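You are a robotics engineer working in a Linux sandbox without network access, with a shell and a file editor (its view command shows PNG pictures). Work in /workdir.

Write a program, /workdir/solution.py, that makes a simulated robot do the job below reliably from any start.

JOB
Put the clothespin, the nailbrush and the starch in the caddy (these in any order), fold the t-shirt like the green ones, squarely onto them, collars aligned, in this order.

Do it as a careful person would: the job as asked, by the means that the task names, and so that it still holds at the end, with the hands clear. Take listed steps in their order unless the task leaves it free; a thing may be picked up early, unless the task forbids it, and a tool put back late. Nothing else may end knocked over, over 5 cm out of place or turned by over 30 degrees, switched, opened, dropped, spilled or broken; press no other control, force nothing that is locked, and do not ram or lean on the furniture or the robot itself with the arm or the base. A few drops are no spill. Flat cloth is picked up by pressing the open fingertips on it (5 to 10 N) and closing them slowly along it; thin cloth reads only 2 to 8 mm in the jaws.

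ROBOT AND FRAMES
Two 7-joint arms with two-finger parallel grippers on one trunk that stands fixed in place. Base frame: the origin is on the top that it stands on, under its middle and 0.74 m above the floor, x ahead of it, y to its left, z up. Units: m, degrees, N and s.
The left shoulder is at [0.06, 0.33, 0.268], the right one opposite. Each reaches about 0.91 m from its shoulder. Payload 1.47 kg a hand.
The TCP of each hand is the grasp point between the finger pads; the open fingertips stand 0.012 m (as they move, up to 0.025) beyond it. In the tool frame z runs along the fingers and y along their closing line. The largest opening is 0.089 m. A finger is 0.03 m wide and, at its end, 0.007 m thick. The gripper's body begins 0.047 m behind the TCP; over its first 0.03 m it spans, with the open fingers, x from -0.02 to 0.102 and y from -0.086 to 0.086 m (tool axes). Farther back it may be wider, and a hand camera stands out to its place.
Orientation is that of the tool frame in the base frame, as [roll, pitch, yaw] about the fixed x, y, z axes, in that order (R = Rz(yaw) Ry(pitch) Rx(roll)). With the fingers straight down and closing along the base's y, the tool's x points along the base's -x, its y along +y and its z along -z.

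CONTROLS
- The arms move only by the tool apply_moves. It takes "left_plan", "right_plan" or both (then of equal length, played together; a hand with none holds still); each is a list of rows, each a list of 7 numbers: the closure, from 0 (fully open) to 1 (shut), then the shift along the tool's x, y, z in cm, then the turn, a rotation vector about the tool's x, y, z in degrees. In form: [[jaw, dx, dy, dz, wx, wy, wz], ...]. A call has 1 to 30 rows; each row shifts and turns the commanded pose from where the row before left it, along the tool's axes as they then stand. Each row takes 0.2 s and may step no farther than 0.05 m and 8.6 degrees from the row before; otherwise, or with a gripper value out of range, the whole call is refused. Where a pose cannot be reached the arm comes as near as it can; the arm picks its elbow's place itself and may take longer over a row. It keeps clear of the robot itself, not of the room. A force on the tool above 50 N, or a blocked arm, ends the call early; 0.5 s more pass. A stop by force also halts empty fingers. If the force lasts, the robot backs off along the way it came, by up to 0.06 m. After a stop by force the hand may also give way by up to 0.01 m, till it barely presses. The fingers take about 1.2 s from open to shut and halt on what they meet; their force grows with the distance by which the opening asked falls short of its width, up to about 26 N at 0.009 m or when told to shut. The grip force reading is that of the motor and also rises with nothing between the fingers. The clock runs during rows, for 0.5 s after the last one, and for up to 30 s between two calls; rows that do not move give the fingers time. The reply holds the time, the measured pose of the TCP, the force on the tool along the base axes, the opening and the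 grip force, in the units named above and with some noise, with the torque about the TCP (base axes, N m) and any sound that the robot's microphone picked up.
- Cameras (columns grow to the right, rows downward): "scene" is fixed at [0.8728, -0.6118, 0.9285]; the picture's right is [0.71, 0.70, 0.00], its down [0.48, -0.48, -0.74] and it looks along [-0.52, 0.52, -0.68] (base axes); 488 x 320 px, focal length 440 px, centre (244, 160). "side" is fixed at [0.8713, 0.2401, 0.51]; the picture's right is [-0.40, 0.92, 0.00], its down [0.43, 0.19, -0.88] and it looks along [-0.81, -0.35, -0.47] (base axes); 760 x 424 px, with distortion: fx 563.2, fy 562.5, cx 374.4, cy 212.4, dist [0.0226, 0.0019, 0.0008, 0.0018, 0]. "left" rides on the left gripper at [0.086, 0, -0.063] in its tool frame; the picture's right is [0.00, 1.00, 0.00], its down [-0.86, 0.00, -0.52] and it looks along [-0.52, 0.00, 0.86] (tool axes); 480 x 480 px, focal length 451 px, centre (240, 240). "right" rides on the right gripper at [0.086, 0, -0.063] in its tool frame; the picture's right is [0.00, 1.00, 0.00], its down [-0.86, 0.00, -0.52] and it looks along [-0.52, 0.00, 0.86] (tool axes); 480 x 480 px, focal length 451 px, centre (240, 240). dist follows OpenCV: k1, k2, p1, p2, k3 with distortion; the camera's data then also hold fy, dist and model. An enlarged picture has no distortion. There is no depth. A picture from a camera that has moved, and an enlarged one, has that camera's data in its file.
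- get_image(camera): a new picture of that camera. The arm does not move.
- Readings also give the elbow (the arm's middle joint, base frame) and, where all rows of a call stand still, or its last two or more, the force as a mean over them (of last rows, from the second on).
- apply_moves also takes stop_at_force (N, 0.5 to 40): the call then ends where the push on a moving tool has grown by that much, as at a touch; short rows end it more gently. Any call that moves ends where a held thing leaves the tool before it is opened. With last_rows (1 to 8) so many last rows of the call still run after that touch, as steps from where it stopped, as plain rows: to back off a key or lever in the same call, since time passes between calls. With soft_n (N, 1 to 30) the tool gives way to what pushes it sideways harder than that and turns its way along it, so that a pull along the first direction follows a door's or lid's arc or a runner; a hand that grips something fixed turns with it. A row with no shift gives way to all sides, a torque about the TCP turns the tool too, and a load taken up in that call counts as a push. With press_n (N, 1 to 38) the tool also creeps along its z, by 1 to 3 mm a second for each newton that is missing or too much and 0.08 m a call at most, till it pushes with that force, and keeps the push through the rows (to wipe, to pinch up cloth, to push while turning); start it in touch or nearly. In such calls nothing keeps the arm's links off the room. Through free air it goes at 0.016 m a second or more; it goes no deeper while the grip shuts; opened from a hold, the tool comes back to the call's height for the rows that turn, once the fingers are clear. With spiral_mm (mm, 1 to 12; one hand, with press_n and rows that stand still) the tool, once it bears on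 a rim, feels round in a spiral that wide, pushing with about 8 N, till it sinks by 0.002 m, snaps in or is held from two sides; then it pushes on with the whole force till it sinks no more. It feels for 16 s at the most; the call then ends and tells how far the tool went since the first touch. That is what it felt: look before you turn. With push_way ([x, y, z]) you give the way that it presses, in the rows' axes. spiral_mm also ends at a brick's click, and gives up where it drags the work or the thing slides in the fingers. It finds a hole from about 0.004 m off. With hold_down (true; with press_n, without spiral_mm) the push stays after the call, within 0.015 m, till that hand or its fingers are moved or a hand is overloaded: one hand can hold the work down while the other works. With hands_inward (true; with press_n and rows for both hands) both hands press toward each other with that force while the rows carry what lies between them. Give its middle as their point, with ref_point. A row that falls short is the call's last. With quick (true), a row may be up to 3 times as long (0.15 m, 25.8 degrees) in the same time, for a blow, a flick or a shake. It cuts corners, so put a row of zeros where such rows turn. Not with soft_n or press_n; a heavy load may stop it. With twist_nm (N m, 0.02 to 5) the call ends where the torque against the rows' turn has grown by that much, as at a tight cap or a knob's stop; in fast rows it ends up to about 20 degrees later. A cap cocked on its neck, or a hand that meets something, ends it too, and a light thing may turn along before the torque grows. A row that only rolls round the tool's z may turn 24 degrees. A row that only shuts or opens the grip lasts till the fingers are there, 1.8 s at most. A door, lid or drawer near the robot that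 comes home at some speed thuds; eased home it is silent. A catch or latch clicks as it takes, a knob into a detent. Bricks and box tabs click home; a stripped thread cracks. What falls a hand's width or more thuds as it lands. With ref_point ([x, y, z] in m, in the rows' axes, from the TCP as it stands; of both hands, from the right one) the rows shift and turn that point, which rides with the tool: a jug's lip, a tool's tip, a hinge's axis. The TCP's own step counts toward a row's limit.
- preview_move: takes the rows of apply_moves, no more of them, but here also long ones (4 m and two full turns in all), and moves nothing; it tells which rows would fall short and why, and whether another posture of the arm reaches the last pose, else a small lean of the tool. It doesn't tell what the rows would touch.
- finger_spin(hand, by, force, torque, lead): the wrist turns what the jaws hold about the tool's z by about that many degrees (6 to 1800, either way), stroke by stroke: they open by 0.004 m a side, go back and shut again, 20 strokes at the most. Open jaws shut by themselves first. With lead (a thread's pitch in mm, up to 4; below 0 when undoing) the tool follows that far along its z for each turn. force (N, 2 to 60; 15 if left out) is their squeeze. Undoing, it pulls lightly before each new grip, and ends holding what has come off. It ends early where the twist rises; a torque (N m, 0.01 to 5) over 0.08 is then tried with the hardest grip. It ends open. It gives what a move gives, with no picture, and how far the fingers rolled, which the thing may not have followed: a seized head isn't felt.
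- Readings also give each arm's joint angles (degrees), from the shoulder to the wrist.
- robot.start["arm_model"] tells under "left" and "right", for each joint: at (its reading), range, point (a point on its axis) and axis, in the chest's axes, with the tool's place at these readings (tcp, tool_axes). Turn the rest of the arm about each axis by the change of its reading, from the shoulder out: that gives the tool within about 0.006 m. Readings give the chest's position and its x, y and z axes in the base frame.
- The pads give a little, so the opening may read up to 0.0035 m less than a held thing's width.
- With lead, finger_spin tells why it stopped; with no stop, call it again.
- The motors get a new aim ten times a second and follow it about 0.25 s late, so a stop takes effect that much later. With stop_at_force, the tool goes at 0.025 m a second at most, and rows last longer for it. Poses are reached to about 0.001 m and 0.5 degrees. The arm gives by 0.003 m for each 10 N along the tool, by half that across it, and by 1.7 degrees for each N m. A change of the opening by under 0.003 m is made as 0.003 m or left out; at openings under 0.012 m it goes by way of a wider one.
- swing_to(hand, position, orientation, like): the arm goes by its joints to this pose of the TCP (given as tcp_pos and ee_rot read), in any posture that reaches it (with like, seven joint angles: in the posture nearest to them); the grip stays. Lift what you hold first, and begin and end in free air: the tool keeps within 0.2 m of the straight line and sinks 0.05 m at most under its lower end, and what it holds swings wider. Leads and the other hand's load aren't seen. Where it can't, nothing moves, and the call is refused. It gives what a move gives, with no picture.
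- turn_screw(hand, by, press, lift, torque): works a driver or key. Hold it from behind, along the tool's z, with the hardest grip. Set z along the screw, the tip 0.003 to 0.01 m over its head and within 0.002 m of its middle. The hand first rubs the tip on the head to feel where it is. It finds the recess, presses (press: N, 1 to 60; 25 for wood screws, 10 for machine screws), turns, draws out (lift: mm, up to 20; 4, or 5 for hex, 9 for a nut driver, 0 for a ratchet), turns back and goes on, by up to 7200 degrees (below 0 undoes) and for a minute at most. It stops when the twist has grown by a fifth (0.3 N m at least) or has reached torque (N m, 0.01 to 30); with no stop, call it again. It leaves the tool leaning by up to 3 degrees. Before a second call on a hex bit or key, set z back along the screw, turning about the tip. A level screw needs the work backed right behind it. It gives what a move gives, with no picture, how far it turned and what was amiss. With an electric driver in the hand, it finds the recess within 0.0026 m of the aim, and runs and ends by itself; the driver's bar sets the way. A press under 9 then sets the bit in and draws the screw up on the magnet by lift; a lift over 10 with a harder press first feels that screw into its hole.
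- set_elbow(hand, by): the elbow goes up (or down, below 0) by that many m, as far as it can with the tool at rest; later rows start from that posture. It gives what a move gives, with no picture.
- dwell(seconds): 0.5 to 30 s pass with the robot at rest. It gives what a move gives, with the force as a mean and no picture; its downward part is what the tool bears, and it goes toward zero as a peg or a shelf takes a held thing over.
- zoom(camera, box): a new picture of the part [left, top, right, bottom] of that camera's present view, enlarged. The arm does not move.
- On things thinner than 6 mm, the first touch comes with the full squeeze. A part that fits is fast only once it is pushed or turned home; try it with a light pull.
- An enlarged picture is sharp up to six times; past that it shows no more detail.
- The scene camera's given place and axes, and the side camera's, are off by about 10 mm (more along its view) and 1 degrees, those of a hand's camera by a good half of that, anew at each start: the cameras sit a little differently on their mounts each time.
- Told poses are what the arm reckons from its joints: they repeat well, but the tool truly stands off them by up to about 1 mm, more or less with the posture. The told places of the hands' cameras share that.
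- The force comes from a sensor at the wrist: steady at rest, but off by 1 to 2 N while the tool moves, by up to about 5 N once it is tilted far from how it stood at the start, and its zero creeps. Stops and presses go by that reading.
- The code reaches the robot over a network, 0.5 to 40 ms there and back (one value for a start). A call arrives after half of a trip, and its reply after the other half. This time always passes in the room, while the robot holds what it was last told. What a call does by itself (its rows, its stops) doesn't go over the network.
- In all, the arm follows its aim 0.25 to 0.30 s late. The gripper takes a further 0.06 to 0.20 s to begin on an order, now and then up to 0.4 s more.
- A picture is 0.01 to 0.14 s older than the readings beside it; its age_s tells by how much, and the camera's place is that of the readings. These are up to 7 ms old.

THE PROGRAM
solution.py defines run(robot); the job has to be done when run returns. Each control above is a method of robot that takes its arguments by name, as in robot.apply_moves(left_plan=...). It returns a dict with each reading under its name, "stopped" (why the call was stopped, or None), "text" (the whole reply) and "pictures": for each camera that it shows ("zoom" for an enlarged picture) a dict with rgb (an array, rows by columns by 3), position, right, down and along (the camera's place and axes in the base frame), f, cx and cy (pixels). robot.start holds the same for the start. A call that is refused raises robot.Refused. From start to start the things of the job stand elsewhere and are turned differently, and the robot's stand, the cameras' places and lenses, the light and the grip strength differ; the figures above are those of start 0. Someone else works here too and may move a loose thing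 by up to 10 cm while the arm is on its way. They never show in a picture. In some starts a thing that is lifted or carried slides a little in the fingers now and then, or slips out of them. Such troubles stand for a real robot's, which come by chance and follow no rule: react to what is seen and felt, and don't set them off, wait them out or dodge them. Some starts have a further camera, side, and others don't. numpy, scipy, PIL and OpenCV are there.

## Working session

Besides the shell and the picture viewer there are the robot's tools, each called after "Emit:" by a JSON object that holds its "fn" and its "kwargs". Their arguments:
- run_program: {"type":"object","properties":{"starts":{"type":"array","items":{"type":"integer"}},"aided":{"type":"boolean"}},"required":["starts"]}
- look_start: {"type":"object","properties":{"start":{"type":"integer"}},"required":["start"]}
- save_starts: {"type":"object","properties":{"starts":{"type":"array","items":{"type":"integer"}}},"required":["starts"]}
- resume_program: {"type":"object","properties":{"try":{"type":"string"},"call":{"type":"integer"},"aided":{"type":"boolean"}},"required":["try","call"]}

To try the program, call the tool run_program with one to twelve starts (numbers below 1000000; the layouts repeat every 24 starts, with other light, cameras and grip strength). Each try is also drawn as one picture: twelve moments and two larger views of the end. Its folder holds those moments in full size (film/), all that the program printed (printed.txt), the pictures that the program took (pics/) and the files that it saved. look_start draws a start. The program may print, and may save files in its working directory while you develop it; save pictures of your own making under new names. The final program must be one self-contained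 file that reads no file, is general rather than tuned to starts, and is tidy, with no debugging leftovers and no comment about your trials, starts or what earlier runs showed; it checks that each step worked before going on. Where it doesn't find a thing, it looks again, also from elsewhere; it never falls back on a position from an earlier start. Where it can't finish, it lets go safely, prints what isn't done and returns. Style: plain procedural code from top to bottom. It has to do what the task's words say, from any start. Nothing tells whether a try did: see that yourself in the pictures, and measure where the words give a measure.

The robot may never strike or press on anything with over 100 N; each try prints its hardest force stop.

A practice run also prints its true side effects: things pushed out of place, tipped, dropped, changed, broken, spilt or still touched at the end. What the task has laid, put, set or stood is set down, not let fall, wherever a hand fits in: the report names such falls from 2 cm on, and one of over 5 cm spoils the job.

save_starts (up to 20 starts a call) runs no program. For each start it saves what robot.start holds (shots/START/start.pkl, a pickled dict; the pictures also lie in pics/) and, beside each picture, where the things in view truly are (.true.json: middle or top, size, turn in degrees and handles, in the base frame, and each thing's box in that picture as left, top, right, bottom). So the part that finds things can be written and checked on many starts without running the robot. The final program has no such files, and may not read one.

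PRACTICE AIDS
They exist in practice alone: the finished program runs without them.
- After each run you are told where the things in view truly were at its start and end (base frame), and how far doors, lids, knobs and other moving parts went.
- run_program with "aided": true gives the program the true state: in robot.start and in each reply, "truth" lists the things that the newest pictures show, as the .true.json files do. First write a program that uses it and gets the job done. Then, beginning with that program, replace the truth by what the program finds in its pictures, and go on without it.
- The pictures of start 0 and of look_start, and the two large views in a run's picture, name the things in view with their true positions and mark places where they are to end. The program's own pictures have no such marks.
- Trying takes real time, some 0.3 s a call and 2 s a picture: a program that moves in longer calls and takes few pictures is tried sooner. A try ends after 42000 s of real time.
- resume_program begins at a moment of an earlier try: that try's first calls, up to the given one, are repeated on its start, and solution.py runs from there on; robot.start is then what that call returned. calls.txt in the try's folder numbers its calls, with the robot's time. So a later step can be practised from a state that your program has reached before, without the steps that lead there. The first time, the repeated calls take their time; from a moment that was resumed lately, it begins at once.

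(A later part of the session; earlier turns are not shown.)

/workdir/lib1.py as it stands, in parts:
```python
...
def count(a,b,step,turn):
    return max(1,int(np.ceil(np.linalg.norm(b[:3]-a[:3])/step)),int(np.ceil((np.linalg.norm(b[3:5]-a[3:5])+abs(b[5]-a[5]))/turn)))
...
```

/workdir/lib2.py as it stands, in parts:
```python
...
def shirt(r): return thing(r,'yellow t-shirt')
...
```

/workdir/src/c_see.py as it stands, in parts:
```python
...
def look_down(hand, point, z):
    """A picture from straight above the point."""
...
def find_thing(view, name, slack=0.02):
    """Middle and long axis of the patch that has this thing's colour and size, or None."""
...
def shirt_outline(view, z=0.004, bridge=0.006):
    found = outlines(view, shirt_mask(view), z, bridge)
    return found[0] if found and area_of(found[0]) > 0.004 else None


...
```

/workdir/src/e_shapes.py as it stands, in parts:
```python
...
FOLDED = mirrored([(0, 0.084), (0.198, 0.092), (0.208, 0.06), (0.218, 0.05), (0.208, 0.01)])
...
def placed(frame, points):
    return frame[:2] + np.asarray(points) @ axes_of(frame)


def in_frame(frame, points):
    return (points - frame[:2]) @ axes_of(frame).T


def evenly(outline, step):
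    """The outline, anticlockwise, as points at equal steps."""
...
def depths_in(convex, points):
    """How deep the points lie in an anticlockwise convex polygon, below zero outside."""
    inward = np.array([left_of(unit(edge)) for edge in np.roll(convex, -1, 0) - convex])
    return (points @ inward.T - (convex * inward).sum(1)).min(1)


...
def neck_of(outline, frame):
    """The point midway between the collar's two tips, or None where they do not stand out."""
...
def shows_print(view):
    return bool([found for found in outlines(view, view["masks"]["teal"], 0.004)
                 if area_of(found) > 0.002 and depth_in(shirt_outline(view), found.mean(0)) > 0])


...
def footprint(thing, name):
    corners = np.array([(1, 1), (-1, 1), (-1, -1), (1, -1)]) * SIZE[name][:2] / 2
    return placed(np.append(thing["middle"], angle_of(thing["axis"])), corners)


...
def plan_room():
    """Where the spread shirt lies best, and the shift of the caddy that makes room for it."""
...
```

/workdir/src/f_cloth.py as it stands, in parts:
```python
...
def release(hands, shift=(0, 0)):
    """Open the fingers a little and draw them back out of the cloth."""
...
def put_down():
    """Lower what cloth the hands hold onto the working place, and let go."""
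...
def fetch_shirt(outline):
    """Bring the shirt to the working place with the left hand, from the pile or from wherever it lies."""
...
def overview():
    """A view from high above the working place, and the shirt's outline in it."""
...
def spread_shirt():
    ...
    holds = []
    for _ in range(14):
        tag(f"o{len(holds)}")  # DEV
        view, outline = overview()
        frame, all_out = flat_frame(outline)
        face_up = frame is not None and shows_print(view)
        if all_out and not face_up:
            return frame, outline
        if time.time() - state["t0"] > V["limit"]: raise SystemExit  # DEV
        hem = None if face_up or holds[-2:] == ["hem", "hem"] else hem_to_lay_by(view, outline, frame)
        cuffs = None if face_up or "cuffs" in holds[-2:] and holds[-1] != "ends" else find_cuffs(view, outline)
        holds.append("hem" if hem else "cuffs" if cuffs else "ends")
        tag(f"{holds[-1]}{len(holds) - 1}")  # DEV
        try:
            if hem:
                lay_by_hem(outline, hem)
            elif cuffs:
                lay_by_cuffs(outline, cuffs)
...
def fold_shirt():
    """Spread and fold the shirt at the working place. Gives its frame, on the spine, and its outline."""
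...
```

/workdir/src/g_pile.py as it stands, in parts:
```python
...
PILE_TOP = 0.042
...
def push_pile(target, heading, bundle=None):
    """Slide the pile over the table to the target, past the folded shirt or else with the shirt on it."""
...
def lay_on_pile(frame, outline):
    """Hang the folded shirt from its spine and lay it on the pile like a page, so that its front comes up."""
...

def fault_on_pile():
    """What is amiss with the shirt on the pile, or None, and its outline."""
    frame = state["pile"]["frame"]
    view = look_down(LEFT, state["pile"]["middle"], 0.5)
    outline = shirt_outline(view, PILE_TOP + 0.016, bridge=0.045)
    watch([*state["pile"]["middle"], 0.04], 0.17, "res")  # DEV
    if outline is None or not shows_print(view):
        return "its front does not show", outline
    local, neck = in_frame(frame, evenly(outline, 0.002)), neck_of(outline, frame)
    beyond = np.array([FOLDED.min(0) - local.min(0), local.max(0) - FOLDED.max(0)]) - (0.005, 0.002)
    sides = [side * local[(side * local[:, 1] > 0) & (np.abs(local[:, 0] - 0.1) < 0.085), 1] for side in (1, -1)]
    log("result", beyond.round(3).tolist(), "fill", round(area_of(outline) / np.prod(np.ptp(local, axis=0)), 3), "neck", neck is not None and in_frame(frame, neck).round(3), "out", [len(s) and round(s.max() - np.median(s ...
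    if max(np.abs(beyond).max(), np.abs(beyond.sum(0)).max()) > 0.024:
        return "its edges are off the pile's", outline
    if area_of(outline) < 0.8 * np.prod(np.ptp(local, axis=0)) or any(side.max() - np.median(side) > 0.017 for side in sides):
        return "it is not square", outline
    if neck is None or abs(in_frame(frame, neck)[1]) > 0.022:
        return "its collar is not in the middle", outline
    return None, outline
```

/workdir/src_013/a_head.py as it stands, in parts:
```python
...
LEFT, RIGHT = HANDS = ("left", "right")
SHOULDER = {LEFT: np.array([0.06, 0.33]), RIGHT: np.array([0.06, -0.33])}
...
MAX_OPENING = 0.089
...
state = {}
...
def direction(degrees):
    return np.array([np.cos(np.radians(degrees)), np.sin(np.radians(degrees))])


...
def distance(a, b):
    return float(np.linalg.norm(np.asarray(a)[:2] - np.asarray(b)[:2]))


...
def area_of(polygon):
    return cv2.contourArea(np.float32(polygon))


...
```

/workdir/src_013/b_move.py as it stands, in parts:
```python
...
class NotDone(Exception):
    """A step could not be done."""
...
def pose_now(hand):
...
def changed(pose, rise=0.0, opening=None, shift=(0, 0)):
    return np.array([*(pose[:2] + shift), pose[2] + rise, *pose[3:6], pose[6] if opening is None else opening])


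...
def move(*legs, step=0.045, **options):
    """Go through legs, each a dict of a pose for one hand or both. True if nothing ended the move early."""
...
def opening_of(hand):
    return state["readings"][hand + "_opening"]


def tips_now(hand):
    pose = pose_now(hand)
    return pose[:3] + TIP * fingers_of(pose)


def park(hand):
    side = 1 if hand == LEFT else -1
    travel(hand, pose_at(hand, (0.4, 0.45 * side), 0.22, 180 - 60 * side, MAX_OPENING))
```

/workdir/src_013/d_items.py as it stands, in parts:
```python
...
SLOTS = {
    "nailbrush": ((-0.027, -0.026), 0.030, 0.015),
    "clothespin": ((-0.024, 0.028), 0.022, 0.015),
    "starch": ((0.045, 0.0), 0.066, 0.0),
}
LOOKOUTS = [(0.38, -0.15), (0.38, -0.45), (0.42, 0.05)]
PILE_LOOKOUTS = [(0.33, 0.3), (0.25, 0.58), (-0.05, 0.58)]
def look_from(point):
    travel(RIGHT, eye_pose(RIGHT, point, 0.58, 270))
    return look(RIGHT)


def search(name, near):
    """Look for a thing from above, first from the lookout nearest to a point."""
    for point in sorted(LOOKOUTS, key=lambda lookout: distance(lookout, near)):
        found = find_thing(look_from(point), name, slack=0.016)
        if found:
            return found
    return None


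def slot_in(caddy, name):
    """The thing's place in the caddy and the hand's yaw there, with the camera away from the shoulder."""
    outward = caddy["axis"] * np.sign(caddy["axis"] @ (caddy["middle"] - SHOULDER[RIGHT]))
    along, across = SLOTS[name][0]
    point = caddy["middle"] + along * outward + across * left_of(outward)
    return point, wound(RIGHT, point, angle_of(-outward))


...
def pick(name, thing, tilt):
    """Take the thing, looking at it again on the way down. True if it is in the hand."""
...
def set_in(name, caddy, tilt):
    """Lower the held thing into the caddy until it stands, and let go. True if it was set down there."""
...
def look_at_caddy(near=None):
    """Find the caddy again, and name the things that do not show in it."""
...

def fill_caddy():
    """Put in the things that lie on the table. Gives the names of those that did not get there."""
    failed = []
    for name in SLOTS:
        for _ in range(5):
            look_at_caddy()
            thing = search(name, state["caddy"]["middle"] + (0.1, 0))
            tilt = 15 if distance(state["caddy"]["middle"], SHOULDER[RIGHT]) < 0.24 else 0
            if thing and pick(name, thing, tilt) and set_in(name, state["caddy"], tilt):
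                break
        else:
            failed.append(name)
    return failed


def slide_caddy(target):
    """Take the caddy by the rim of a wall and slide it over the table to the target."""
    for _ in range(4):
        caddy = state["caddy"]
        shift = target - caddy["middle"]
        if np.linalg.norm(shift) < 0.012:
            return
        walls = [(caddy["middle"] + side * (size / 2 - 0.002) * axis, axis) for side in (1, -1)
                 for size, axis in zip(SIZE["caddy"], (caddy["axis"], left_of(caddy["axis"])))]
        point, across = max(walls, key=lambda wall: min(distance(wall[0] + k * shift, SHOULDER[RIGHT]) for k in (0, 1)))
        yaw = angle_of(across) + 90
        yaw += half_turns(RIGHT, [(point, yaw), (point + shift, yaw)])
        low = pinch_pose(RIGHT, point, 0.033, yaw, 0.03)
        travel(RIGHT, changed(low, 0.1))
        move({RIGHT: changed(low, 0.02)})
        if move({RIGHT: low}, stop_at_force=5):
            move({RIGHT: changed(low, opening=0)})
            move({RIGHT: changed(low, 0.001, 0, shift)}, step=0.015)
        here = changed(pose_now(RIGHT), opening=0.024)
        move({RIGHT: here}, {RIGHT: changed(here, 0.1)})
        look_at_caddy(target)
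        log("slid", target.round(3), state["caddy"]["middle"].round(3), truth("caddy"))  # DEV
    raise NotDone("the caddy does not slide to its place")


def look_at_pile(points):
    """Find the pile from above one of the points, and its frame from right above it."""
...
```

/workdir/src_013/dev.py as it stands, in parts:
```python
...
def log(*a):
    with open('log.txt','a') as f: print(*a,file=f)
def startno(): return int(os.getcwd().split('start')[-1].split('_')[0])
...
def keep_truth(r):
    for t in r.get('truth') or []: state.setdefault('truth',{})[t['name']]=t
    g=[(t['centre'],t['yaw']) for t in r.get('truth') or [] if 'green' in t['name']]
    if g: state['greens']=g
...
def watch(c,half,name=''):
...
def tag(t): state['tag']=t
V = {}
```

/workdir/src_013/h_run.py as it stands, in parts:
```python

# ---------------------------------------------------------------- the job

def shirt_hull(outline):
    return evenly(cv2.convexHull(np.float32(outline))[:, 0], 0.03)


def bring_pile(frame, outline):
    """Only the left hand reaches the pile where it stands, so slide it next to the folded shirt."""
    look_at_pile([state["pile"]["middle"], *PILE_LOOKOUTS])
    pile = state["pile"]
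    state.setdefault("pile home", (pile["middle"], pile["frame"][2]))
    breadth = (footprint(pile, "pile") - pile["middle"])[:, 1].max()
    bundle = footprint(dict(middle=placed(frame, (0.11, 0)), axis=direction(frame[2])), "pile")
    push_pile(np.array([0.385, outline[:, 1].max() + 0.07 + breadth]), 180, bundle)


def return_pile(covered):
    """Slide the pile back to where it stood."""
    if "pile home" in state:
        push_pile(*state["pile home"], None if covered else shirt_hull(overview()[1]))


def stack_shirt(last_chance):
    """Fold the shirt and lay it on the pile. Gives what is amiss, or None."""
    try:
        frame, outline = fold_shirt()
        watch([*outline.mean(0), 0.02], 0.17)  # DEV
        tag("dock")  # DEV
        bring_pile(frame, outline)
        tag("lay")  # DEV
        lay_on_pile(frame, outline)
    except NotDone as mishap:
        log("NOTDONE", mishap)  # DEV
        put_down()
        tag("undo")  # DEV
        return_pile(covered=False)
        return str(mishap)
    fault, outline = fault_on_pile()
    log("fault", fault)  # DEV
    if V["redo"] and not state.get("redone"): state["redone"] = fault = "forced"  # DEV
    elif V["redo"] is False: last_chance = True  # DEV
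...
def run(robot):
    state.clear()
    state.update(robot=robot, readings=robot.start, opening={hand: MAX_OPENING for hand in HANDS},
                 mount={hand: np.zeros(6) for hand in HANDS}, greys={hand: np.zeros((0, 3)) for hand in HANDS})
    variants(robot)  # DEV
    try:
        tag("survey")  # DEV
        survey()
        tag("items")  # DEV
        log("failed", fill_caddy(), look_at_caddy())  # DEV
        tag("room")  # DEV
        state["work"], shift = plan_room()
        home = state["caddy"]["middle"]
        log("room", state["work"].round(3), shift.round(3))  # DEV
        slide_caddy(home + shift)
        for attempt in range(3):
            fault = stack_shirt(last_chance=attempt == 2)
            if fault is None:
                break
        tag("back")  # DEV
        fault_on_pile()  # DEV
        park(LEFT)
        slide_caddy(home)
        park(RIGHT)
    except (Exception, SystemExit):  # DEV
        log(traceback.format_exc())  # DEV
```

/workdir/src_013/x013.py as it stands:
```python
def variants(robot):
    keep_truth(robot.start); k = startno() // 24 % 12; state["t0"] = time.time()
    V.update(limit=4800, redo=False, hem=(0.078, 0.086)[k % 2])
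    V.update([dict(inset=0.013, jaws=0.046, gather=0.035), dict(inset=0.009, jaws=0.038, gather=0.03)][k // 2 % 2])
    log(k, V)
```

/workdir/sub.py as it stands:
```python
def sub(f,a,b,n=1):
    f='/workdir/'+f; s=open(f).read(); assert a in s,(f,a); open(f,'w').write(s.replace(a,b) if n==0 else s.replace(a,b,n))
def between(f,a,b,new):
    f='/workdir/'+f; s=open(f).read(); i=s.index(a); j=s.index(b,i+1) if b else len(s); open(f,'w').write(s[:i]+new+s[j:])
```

View /workdir/runs/013_start235/film.png

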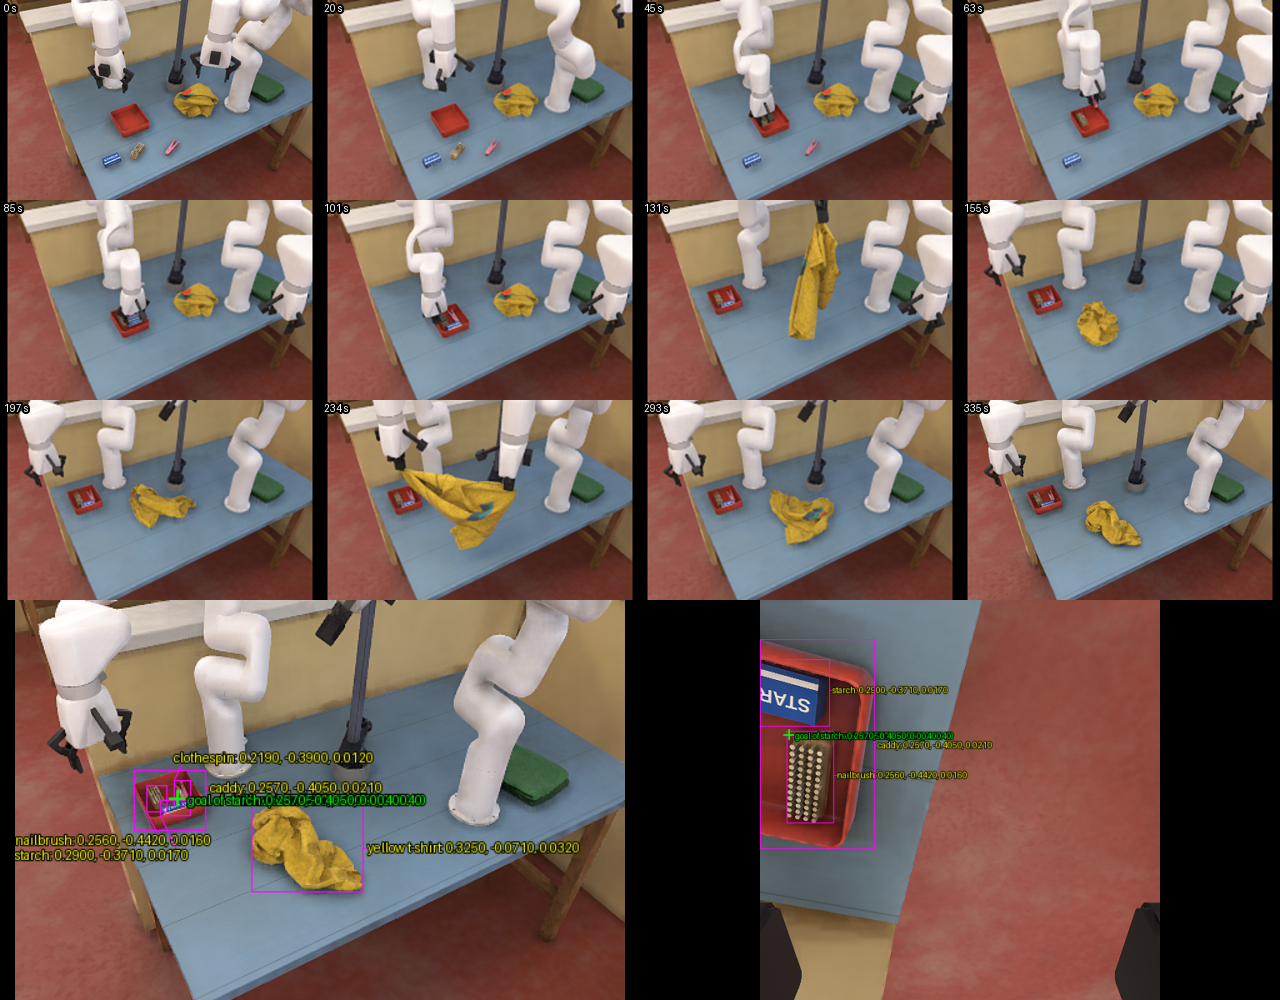

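```bash
cd /workdir && grep -h "^inside" runs/01[23]_*/log.txt | python3 -c "
import sys,re,collections
v=collections.defaultdict(list)
for l in sys.stdin:
    for k,x in re.findall(r\"'(\w+)': ([\d.]+)\",l): v[k].append(float(x))
for k in v: print(k,sorted(set(v[k])))"
python3 - <<'E'
from sub import *
f='src/d_items.py'
between(f,'def search(','def slot_in(','''def search(name, near, attempt):
    """Look for a thing from above, first from the lookout nearest to a point, and at each attempt from elsewhere."""
    for point in sorted(LOOKOUTS, key=lambda lookout: distance(lookout, near)):
        found = find_thing(look_from(point + min(0.06, 0.03 * attempt) * direction(110 * attempt)), name, slack=0.016)
        if found:
            return found
    return None


''')
between(f,'def fill_caddy(','def slide_caddy(','''def fill_caddy():
    """Put the things in one by one, each until it shows in the caddy or is gone from the table."""
    missing = look_at_caddy()
    for name in SLOTS:
        set_down = False
        for attempt in itertools.count():
            thing = name in missing and search(name, state["caddy"]["middle"] + (0.1, 0), attempt)
            if name not in missing or set_down and not thing:
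                break
            if attempt == 6:
                raise NotDone(f"the {name} is not in the caddy")
            tilt = 15 if distance(state["caddy"]["middle"], SHOULDER[RIGHT]) < 0.24 else 0
            set_down = thing and pick(name, thing, tilt) and set_in(name, state["caddy"], tilt)
            missing = look_at_caddy()


''')
f='src/g_pile.py'
between(f,'def fault_on_pile(',None,'''def fault_on_pile():
    """What is amiss with the shirt on the pile, or None."""
    frame = state["pile"]["frame"]
    view = look_down(LEFT, state["pile"]["middle"], 0.5)
    outline = shirt_outline(view, PILE_TOP + 0.016, bridge=0.045)
    watch([*state["pile"]["middle"], 0.04], 0.17, "res")  # DEV
    if outline is None or not shows_print(view):
        return "the t-shirt's front does not show on the pile"
    local, neck = in_frame(frame, evenly(outline, 0.002)), neck_of(outline, frame)
    beyond = np.array([FOLDED.min(0) - local.min(0), local.max(0) - FOLDED.max(0)]) - (0.005, 0.002)
    sides = [side * local[(side * local[:, 1] > 0) & (np.abs(local[:, 0] - 0.1) < 0.085), 1] for side in (1, -1)]
    log("result", beyond.round(3).tolist(), "fill", round(area_of(outline) / np.prod(np.ptp(local, axis=0)), 3), "neck", neck is not None and in_frame(frame, neck).round(3), "out", [len(s) and float(round(s.max() - np.median(s), 3)) for s in sides])  # DEV
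    if max(np.abs(beyond).max(), np.abs(beyond.sum(0)).max()) > 0.024:
        return "the t-shirt's edges are off the pile's"
    if area_of(outline) < 0.8 * np.prod(np.ptp(local, axis=0)) or any(side.max() - np.median(side) > 0.017 for side in sides):
        return "the t-shirt is not square"
    if neck is None or abs(in_frame(frame, neck)[1]) > 0.022:
        return "the t-shirt's collar is not in the middle"
    return None
''')
open('src/h_run.py','w').write('''

# ---------------------------------------------------------------- the job

def bring_pile(frame, outline):
    """Only the left hand reaches the pile where it stands, so slide it next to the folded shirt."""
    look_at_pile([state["pile"]["middle"], *PILE_LOOKOUTS])
    pile = state["pile"]
    state.setdefault("pile home", (pile["middle"], pile["frame"][2]))
    breadth = (footprint(pile, "pile") - pile["middle"])[:, 1].max()
    bundle = footprint(dict(middle=placed(frame, (0.11, 0)), axis=direction(frame[2])), "pile")
    push_pile(np.array([0.385, outline[:, 1].max() + 0.07 + breadth]), 180, bundle)


def clear_pile():
    """Take the shirt off the pile if it lies there, and slide the pile back to where it stood."""
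    put_down()
    if "pile home" in state:
        outline = overview()[1]
        for _ in range(3):
            if depths_in(footprint(state["pile"], "pile"), outline).max() < 0:
                break
            fetch_shirt(outline)
            outline = overview()[1]
        look_at_pile([state["pile"]["middle"], *PILE_LOOKOUTS])
        push_pile(*state["pile home"], evenly(cv2.convexHull(np.float32(outline))[:, 0], 0.03))


def stack_shirt():
    """Fold the shirt onto the pile, anew where it comes out badly. Gives what is amiss in the end, or None."""
    for tries_left in (2, 1, 0):
        try:
            frame, outline = fold_shirt()
            watch([*outline.mean(0), 0.02], 0.17)  # DEV
            tag("dock")  # DEV
            bring_pile(frame, outline)
            tag("lay")  # DEV
            lay_on_pile(frame, outline)
        except NotDone as mishap:
            log("NOTDONE", mishap)  # DEV
            fault = str(mishap)
        else:
            fault = fault_on_pile()
            log("fault", fault)  # DEV
            fault = "forced" if V.pop("redo", False) else None if V.get("keep") else fault  # DEV
            if fault is None or tries_left == 0:
                tag("home")  # DEV
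                push_pile(*state["pile home"])
                return fault
        tag("undo")  # DEV
        clear_pile()
    return fault


def let_go():
    """Lower whatever the hands still hold until it bears, and take them out of the way."""
    for hand in HANDS:
        if opening_of(hand) > state["opening"][hand] + 0.002:
            move({hand: changed(pose_now(hand), -tips_now(hand)[2])}, stop_at_force=5)
            release([hand])
        park(hand)


def attempt(step, *arguments):
    """Do a step. Gives what is amiss after it, or None."""
    try:
        return step(*arguments)
    except (NotDone, state["robot"].Refused) as mishap:
        log(traceback.format_exc())  # DEV
        let_go()
        return str(mishap)
    except (Exception, SystemExit):  # DEV
        log(traceback.format_exc())  # DEV
        raise SystemExit  # DEV


def make_room():
    state["work"], shift = plan_room()
    log("room", state["work"].round(3), shift.round(3))  # DEV
    slide_caddy(state["caddy"]["middle"] + shift)


def run(robot):
    state.clear()
    state.update(robot=robot, readings=robot.start, opening={hand: MAX_OPENING for hand in HANDS},
                 mount={hand: np.zeros(6) for hand in HANDS}, greys={hand: np.zeros((0, 3)) for hand in HANDS})
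    variants(robot)  # DEV
    tag("survey")  # DEV
    fault = attempt(survey)
    tag("items")  # DEV
    fault = fault or attempt(fill_caddy)
    if fault:
        print(f"Not done: the caddy is not filled and the t-shirt is not folded, since {fault}.")
        return
    home = state["caddy"]["middle"]
    tag("room")  # DEV
    fault = attempt(make_room) or attempt(stack_shirt)
    if fault:
        print(f"Not done: the t-shirt does not lie neatly on the pile in its place, since {fault}.")
    tag("back")  # DEV
    if not fault: fault_on_pile()  # DEV
    park(LEFT)
    fault = attempt(slide_caddy, home)
    if fault:
        print(f"Not done: the caddy is not back in its place, since {fault}.")
    park(RIGHT)
''')
sub('src/h_run.py','        raise SystemExit  # DEV\n','        state["stop"] = True; return "dev"  # DEV\n')
sub('src/h_run.py','    tag("back")  # DEV\n','    tag("back")  # DEV\n    if state.get("stop"): return  # DEV\n')
open('src/x014.py','w').write('''def variants(robot):
    keep_truth(robot.start); k = startno() // 24 % 4; state["t0"] = time.time()
    V.update(limit=13500, redo=k != 3, keep=True)
    if k == 3: V["bias"] = -1.3
    log(k, V)
''')
E
sed -i 's/for attempt in itertools.count():/for tries in itertools.count():/; s/(0.1, 0), attempt)/(0.1, 0), tries)/; s/if attempt == 6:/if tries == 6:/; s/def search(name, near, attempt)/def search(name, near, tries)/; s/0.03 \* attempt) \* direction(110 \* attempt)/0.03 * tries) * direction(110 * tries)/; s/and at each attempt from elsewhere/and at each try from elsewhere/' src/d_items.py; grep -n "attempt" src/[a-g]_*.py; ./b.sh h_run.py x014.py; cat mock1.py | head -70
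```

```text
nailbrush [0.0, 0.86, 0.88, 0.89, 0.9, 0.91, 0.92, 0.93, 0.94, 0.95, 0.96, 0.97, 0.98, 0.99, 1.01, 1.05]
clothespin [0.0, 0.41, 0.59, 0.61, 0.64, 0.65, 0.68, 0.69, 0.7, 0.71, 0.72, 0.73, 0.74, 0.75, 0.76, 0.77, 0.78, 0.79, 0.8, 0.81, 0.82, 0.83, 0.84, 0.85, 0.86, 0.87, 0.88, 0.89, 0.91, 0.92, 0.93, 0.95, 0.97, 0.98, 1.0, 1.01, 1.02, 1.04, 1.07]
starch [0.0, 0.69, 0.72, 0.73, 0.77, 0.78, 0.8, 0.83, 0.85, 0.86, 0.88, 0.89, 0.9, 0.91, 0.92, 0.93, 0.94, 0.95, 0.96, 0.97, 1.0]
# kinematic mock with a drawn scene and a capsule model
import pickle,sys,os,numpy as np,cv2,importlib.util,traceback
from scipy.spatial.transform import Rotation as Rot
SH={'left':np.array([0.06,0.33,0.268]),'right':np.array([0.06,-0.33,0.268])}
def caps(h,p,R):
    z=R.apply([0,0,1]); fl=p-0.247*z; f=fl-SH[h]; u=f-(f@z)*z; w=fl-0.076*u/np.linalg.norm(u); d=w-SH[h]; D=np.linalg.norm(d)
    e=np.arcsin(d[2]/D)+np.arccos(np.clip((D*D-0.0346)/(0.595*D),-1,1)); r=d[:2]/np.linalg.norm(d[:2]); el=SH[h]+0.298*np.r_[r*np.cos(e),np.sin(e)]
    cam=p+R.apply([0.08,0,-0.075]); y=R.apply([0,0.03,0])
    return D,el,[('base',SH[h]*[1,1,0],SH[h],0.06),('upper',SH[h],el,0.055),('fore',el,w,0.047),('wrist',w,fl,0.047),('hand',fl-0.03*z,p-0.15*z,0.045),('grip',p-0.08*z+y,p-0.08*z-y,0.035),('cam',cam,cam-0.02*z,0.025),('finger',p-0.04*z,p+0.015*z,0.015)]
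def seg(a,b,c,d):
    t=np.linspace(0,1,12)[:,None]; return np.linalg.norm((a+(b-a)*t)[:,None]-(c+(d-c)*t)[None],axis=2).min()
def gap(A,B):
    return min((seg(a[1],a[2],b[1],b[2])-a[3]-b[3],a[0],b[0]) for a in A for b in B)
MASTC=[('mast',np.array([-0.03,0,0]),np.array([-0.03,0,0.09]),0.065),('pole',np.array([-0.04,0,0.09]),np.array([-0.06,0,0.8]),0.02)]
COL=dict(yellow=(205,170,45),pile=(55,125,65),caddy=(190,60,45),starch=(55,85,170),nailbrush=(170,130,85),clothespin=(225,135,160),sun=(240,90,45))
def rectp(c,yaw,a,b):
    u=np.array([np.cos(np.radians(yaw)),np.sin(np.radians(yaw))]); v=np.array([-u[1],u[0]])
    return np.array([c[:2]+i*a/2*u+j*b/2*v for i,j in((1,1),(1,-1),(-1,-1),(-1,1))])
class Robot:
    class Refused(Exception): pass
    def __init__(s,n):
        s.start=pickle.load(open(f'/workdir/shots/{n%24 if n%24<20 else 0}/start.pkl','rb')); s.L=pickle.load(open('/workdir/layouts.pkl','rb'))[n%24]
        s.r={k:v for k,v in s.start.items() if k not in('pictures','arm_model')}; s.t=0; s.T=[]; s.note=''; s.hook=lambda r:None
        g=lambda k,d:s.L.get(k,d); c=g('caddy',dict(centre=[.285,-.185],yaw=90)); p=g('folded green t-shirt',dict(centre=[.39,.6],yaw=75))
        s.scene={'caddy':(rectp(np.array(c['centre']),c['yaw'],.135,.15),.042),'pile':(rectp(np.array(p['centre']),p['yaw'],.189,.225),.036)}
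        for k in('starch','nailbrush','clothespin'): t=s.L[k]; s.scene[k]=(rectp(np.array(t['centre']),t['yaw'],*t['size'][:2]),t['size'][2]/2)
        s.scene['yellow']=(np.array(s.L['yellow t-shirt']['centre'][:2])+np.array([[.05,-.105],[.09,0],[.06,.08],[-.02,.1],[-.09,.08],[-.04,-.07]]),.01)
        s.edge=0.5; s.warned=set()
    def warn(s,*a):
        k=(s.m.state.get('tag'),)+a[:-1]
        if k not in s.warned: s.warned.add(k); print('  WARN',*k,a[-1])
    def apply_moves(s,**kw):
        hs=[h for h in SH if h+'_plan' in kw]; n=len(kw[hs[0]+'_plan']); assert 1<=n<=30 and all(len(kw[h+'_plan'])==n for h in hs); f=3 if kw.get('quick') else 1
        P={h:(np.array(s.r[h+'_tcp_pos']),Rot.from_euler('xyz',s.r[h+'_ee_rot'],degrees=True)) for h in SH}; worst=(1,)
        for i in range(n):
            for h in hs:
                r=kw[h+'_plan'][i]; p,R=P[h]; q=s.r[h+'_joint angles']=list(s.r[h+'_joint angles'])
                assert 0<=r[0]<=1 and np.linalg.norm(r[1:4])<=5*f and np.linalg.norm(r[4:])<=8.6*f,r
                def azyaw(p,R):
                    z=R.apply([0,0,1]); l=Rot.align_vectors([z],[[0,0,-1]])[0]; x=(l.inv()*R).apply([-1,0,0]); w=p-0.247*z*0
                    return np.degrees(np.arctan2(x[1],x[0])-np.arctan2(w[1]-SH[h][1],w[0]-0.06))
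                a=azyaw(p,R); p=p+R.apply(r[1:4])/100; R=R*Rot.from_rotvec(r[4:],degrees=True); P[h]=p,R
                q[6]+=((azyaw(p,R)-a+180)%360-180)*(1 if h=='left' else -1)
                if abs(q[6])>168: s.warn('J7',h,(round(q[6]),p.round(2)))
                s.r[h+'_opening']=max(0.089*(1-r[0]),0.02 if s.m.state.get('tag')=='items' else 0.004)
            C={h:caps(h,*P[h]) for h in SH}
            for h in hs:
                if C[h][0]>0.632 or C[h][0]<0.115: s.warn('D',h,(round(C[h][0],3),P[h][0].round(2)))
                if C[h][1][0]<(-0.15 if h=='left' else -0.135): s.warn('elbow',h,(C[h][1].round(2),P[h][0].round(2)))
                g=min(gap(C[h][2][3:],MASTC),gap(C[h][2][4:],C[h][2][:1]))
                if g[0]<0.015: s.warn('near',h,g[1],g[2],(round(g[0],3),P[h][0].round(2)))
            worst=min(worst,gap(C['left'][2],C['right'][2])+(P['left'][0].round(2).tolist(),P['right'][0].round(2).tolist()))
        if worst[0]<0.03: s.warn('arms',worst[1],worst[2],(round(worst[0],3),worst[3:]))
        for h in hs: s.r[h+'_tcp_pos']=P[h][0].tolist(); s.r[h+'_ee_rot']=P[h][1].as_euler('xyz',degrees=True).tolist()
        d=P['left'][0]-P['right'][0]; F=max(0,np.linalg.norm(d)-0.34)*60*d/np.linalg.norm(d); s.r['left_ft_force']=(-F).round(1).tolist(); s.r['right_ft_force']=F.round(1).tolist()
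        s.t+=0.5+0.2*n; s.r['time_s']=round(s.t,1); s.r['stopped']=None; s.r['text']=''
        return dict(s.r,pictures={})
    def get_image(s,camera):
        s.hook(s); h=camera; R=Rot.from_euler('xyz',s.r[h+'_ee_rot'],degrees=True); c=s.r[h+'_tcp_pos']+R.apply([0.086,0,-0.063]); k=np.radians(31)
        A=R.apply([[0,1,0],[-np.cos(k),0,-np.sin(k)],[-np.sin(k),0,np.cos(k)]]); im=np.zeros((480,480,3),'u1'); im[:]=(160,85,75)
        v,u=np.mgrid[:480,:480]; d=np.dstack([(u-239.5)/451,(v-239.5)/451,0*u+1])@A; xy=c[:2]+d[...,:2]*c[2]/np.maximum(-d[...,2:],1e-3)
        im[(xy[...,0]<s.edge)&(xy[...,0]>s.edge-.7)&(xy[...,1]>-.6)&(xy[...,1]<.8)]=(122,144,160)
        for k,(poly,z) in s.scene.items():
            d=(np.c_[poly,np.full(len(poly),z)]-c)@A.T
            if d[:,2].min()>0.01: cv2.fillPoly(im,[np.int32((d[:,:2]/d[:,2:]*451+239.5)*16)],COL[k.rstrip('0123456789')],cv2.LINE_AA,4)
        return dict(pictures={h:dict(rgb=im,position=c,right=A[0],down=A[1],along=A[2],f=451.,cx=240.,cy=240.)},truth=s.T)
    def zoom(s,camera,box): return dict(pictures={},truth=s.T)
    def preview_move(s,**kw): return dict(text='fine')
    def dwell(s,seconds): s.t+=seconds; return dict(s.r,pictures={},truth=s.T)
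def load(k,path='/workdir/solution.py'):
```

```bash
cd /workdir && ls && wc -l src/*.py && cat b.sh
```

```text
b.sh
build.sh
cal.py
crop.py
kin.py
layouts.pkl
layouts.py
lib0.py
lib1.py
lib2.py
m10.py
m13.py
m8.py
mock0.py
mock1.py
mont.py
off.py
pics
places.pkl
rect.py
runs
shots
show.py
solution.py
src
src_009
src_012
src_013
start0
sub.py
tab.py
tcuff.py
tends.py
tfirst.py
them.py
them2.py
thm.py
titems.py
tneck.py
tplace.py
tpush.py
tres.py
tstage.py
ttail.py
view
   75 src/a_head.py
  166 src/b_move.py
  172 src/c_see.py
  192 src/d_items.py
   30 src/dev.py
  225 src/e_shapes.py
  337 src/f_cloth.py
  149 src/g_pile.py
  107 src/h_run.py
    1 src/q0.py
    1 src/q1.py
  190 src/x007.py
   89 src/x008.py
   37 src/x010.py
    5 src/x013.py
    5 src/x014.py
 1781 total
#!/bin/bash
cd /workdir; ./build.sh solution.py a_head.py b_move.py c_see.py e_shapes.py d_items.py f_cloth.py g_pile.py dev.py "$@"; python3 -c "import ast;ast.parse(open('/workdir/solution.py').read())"
```

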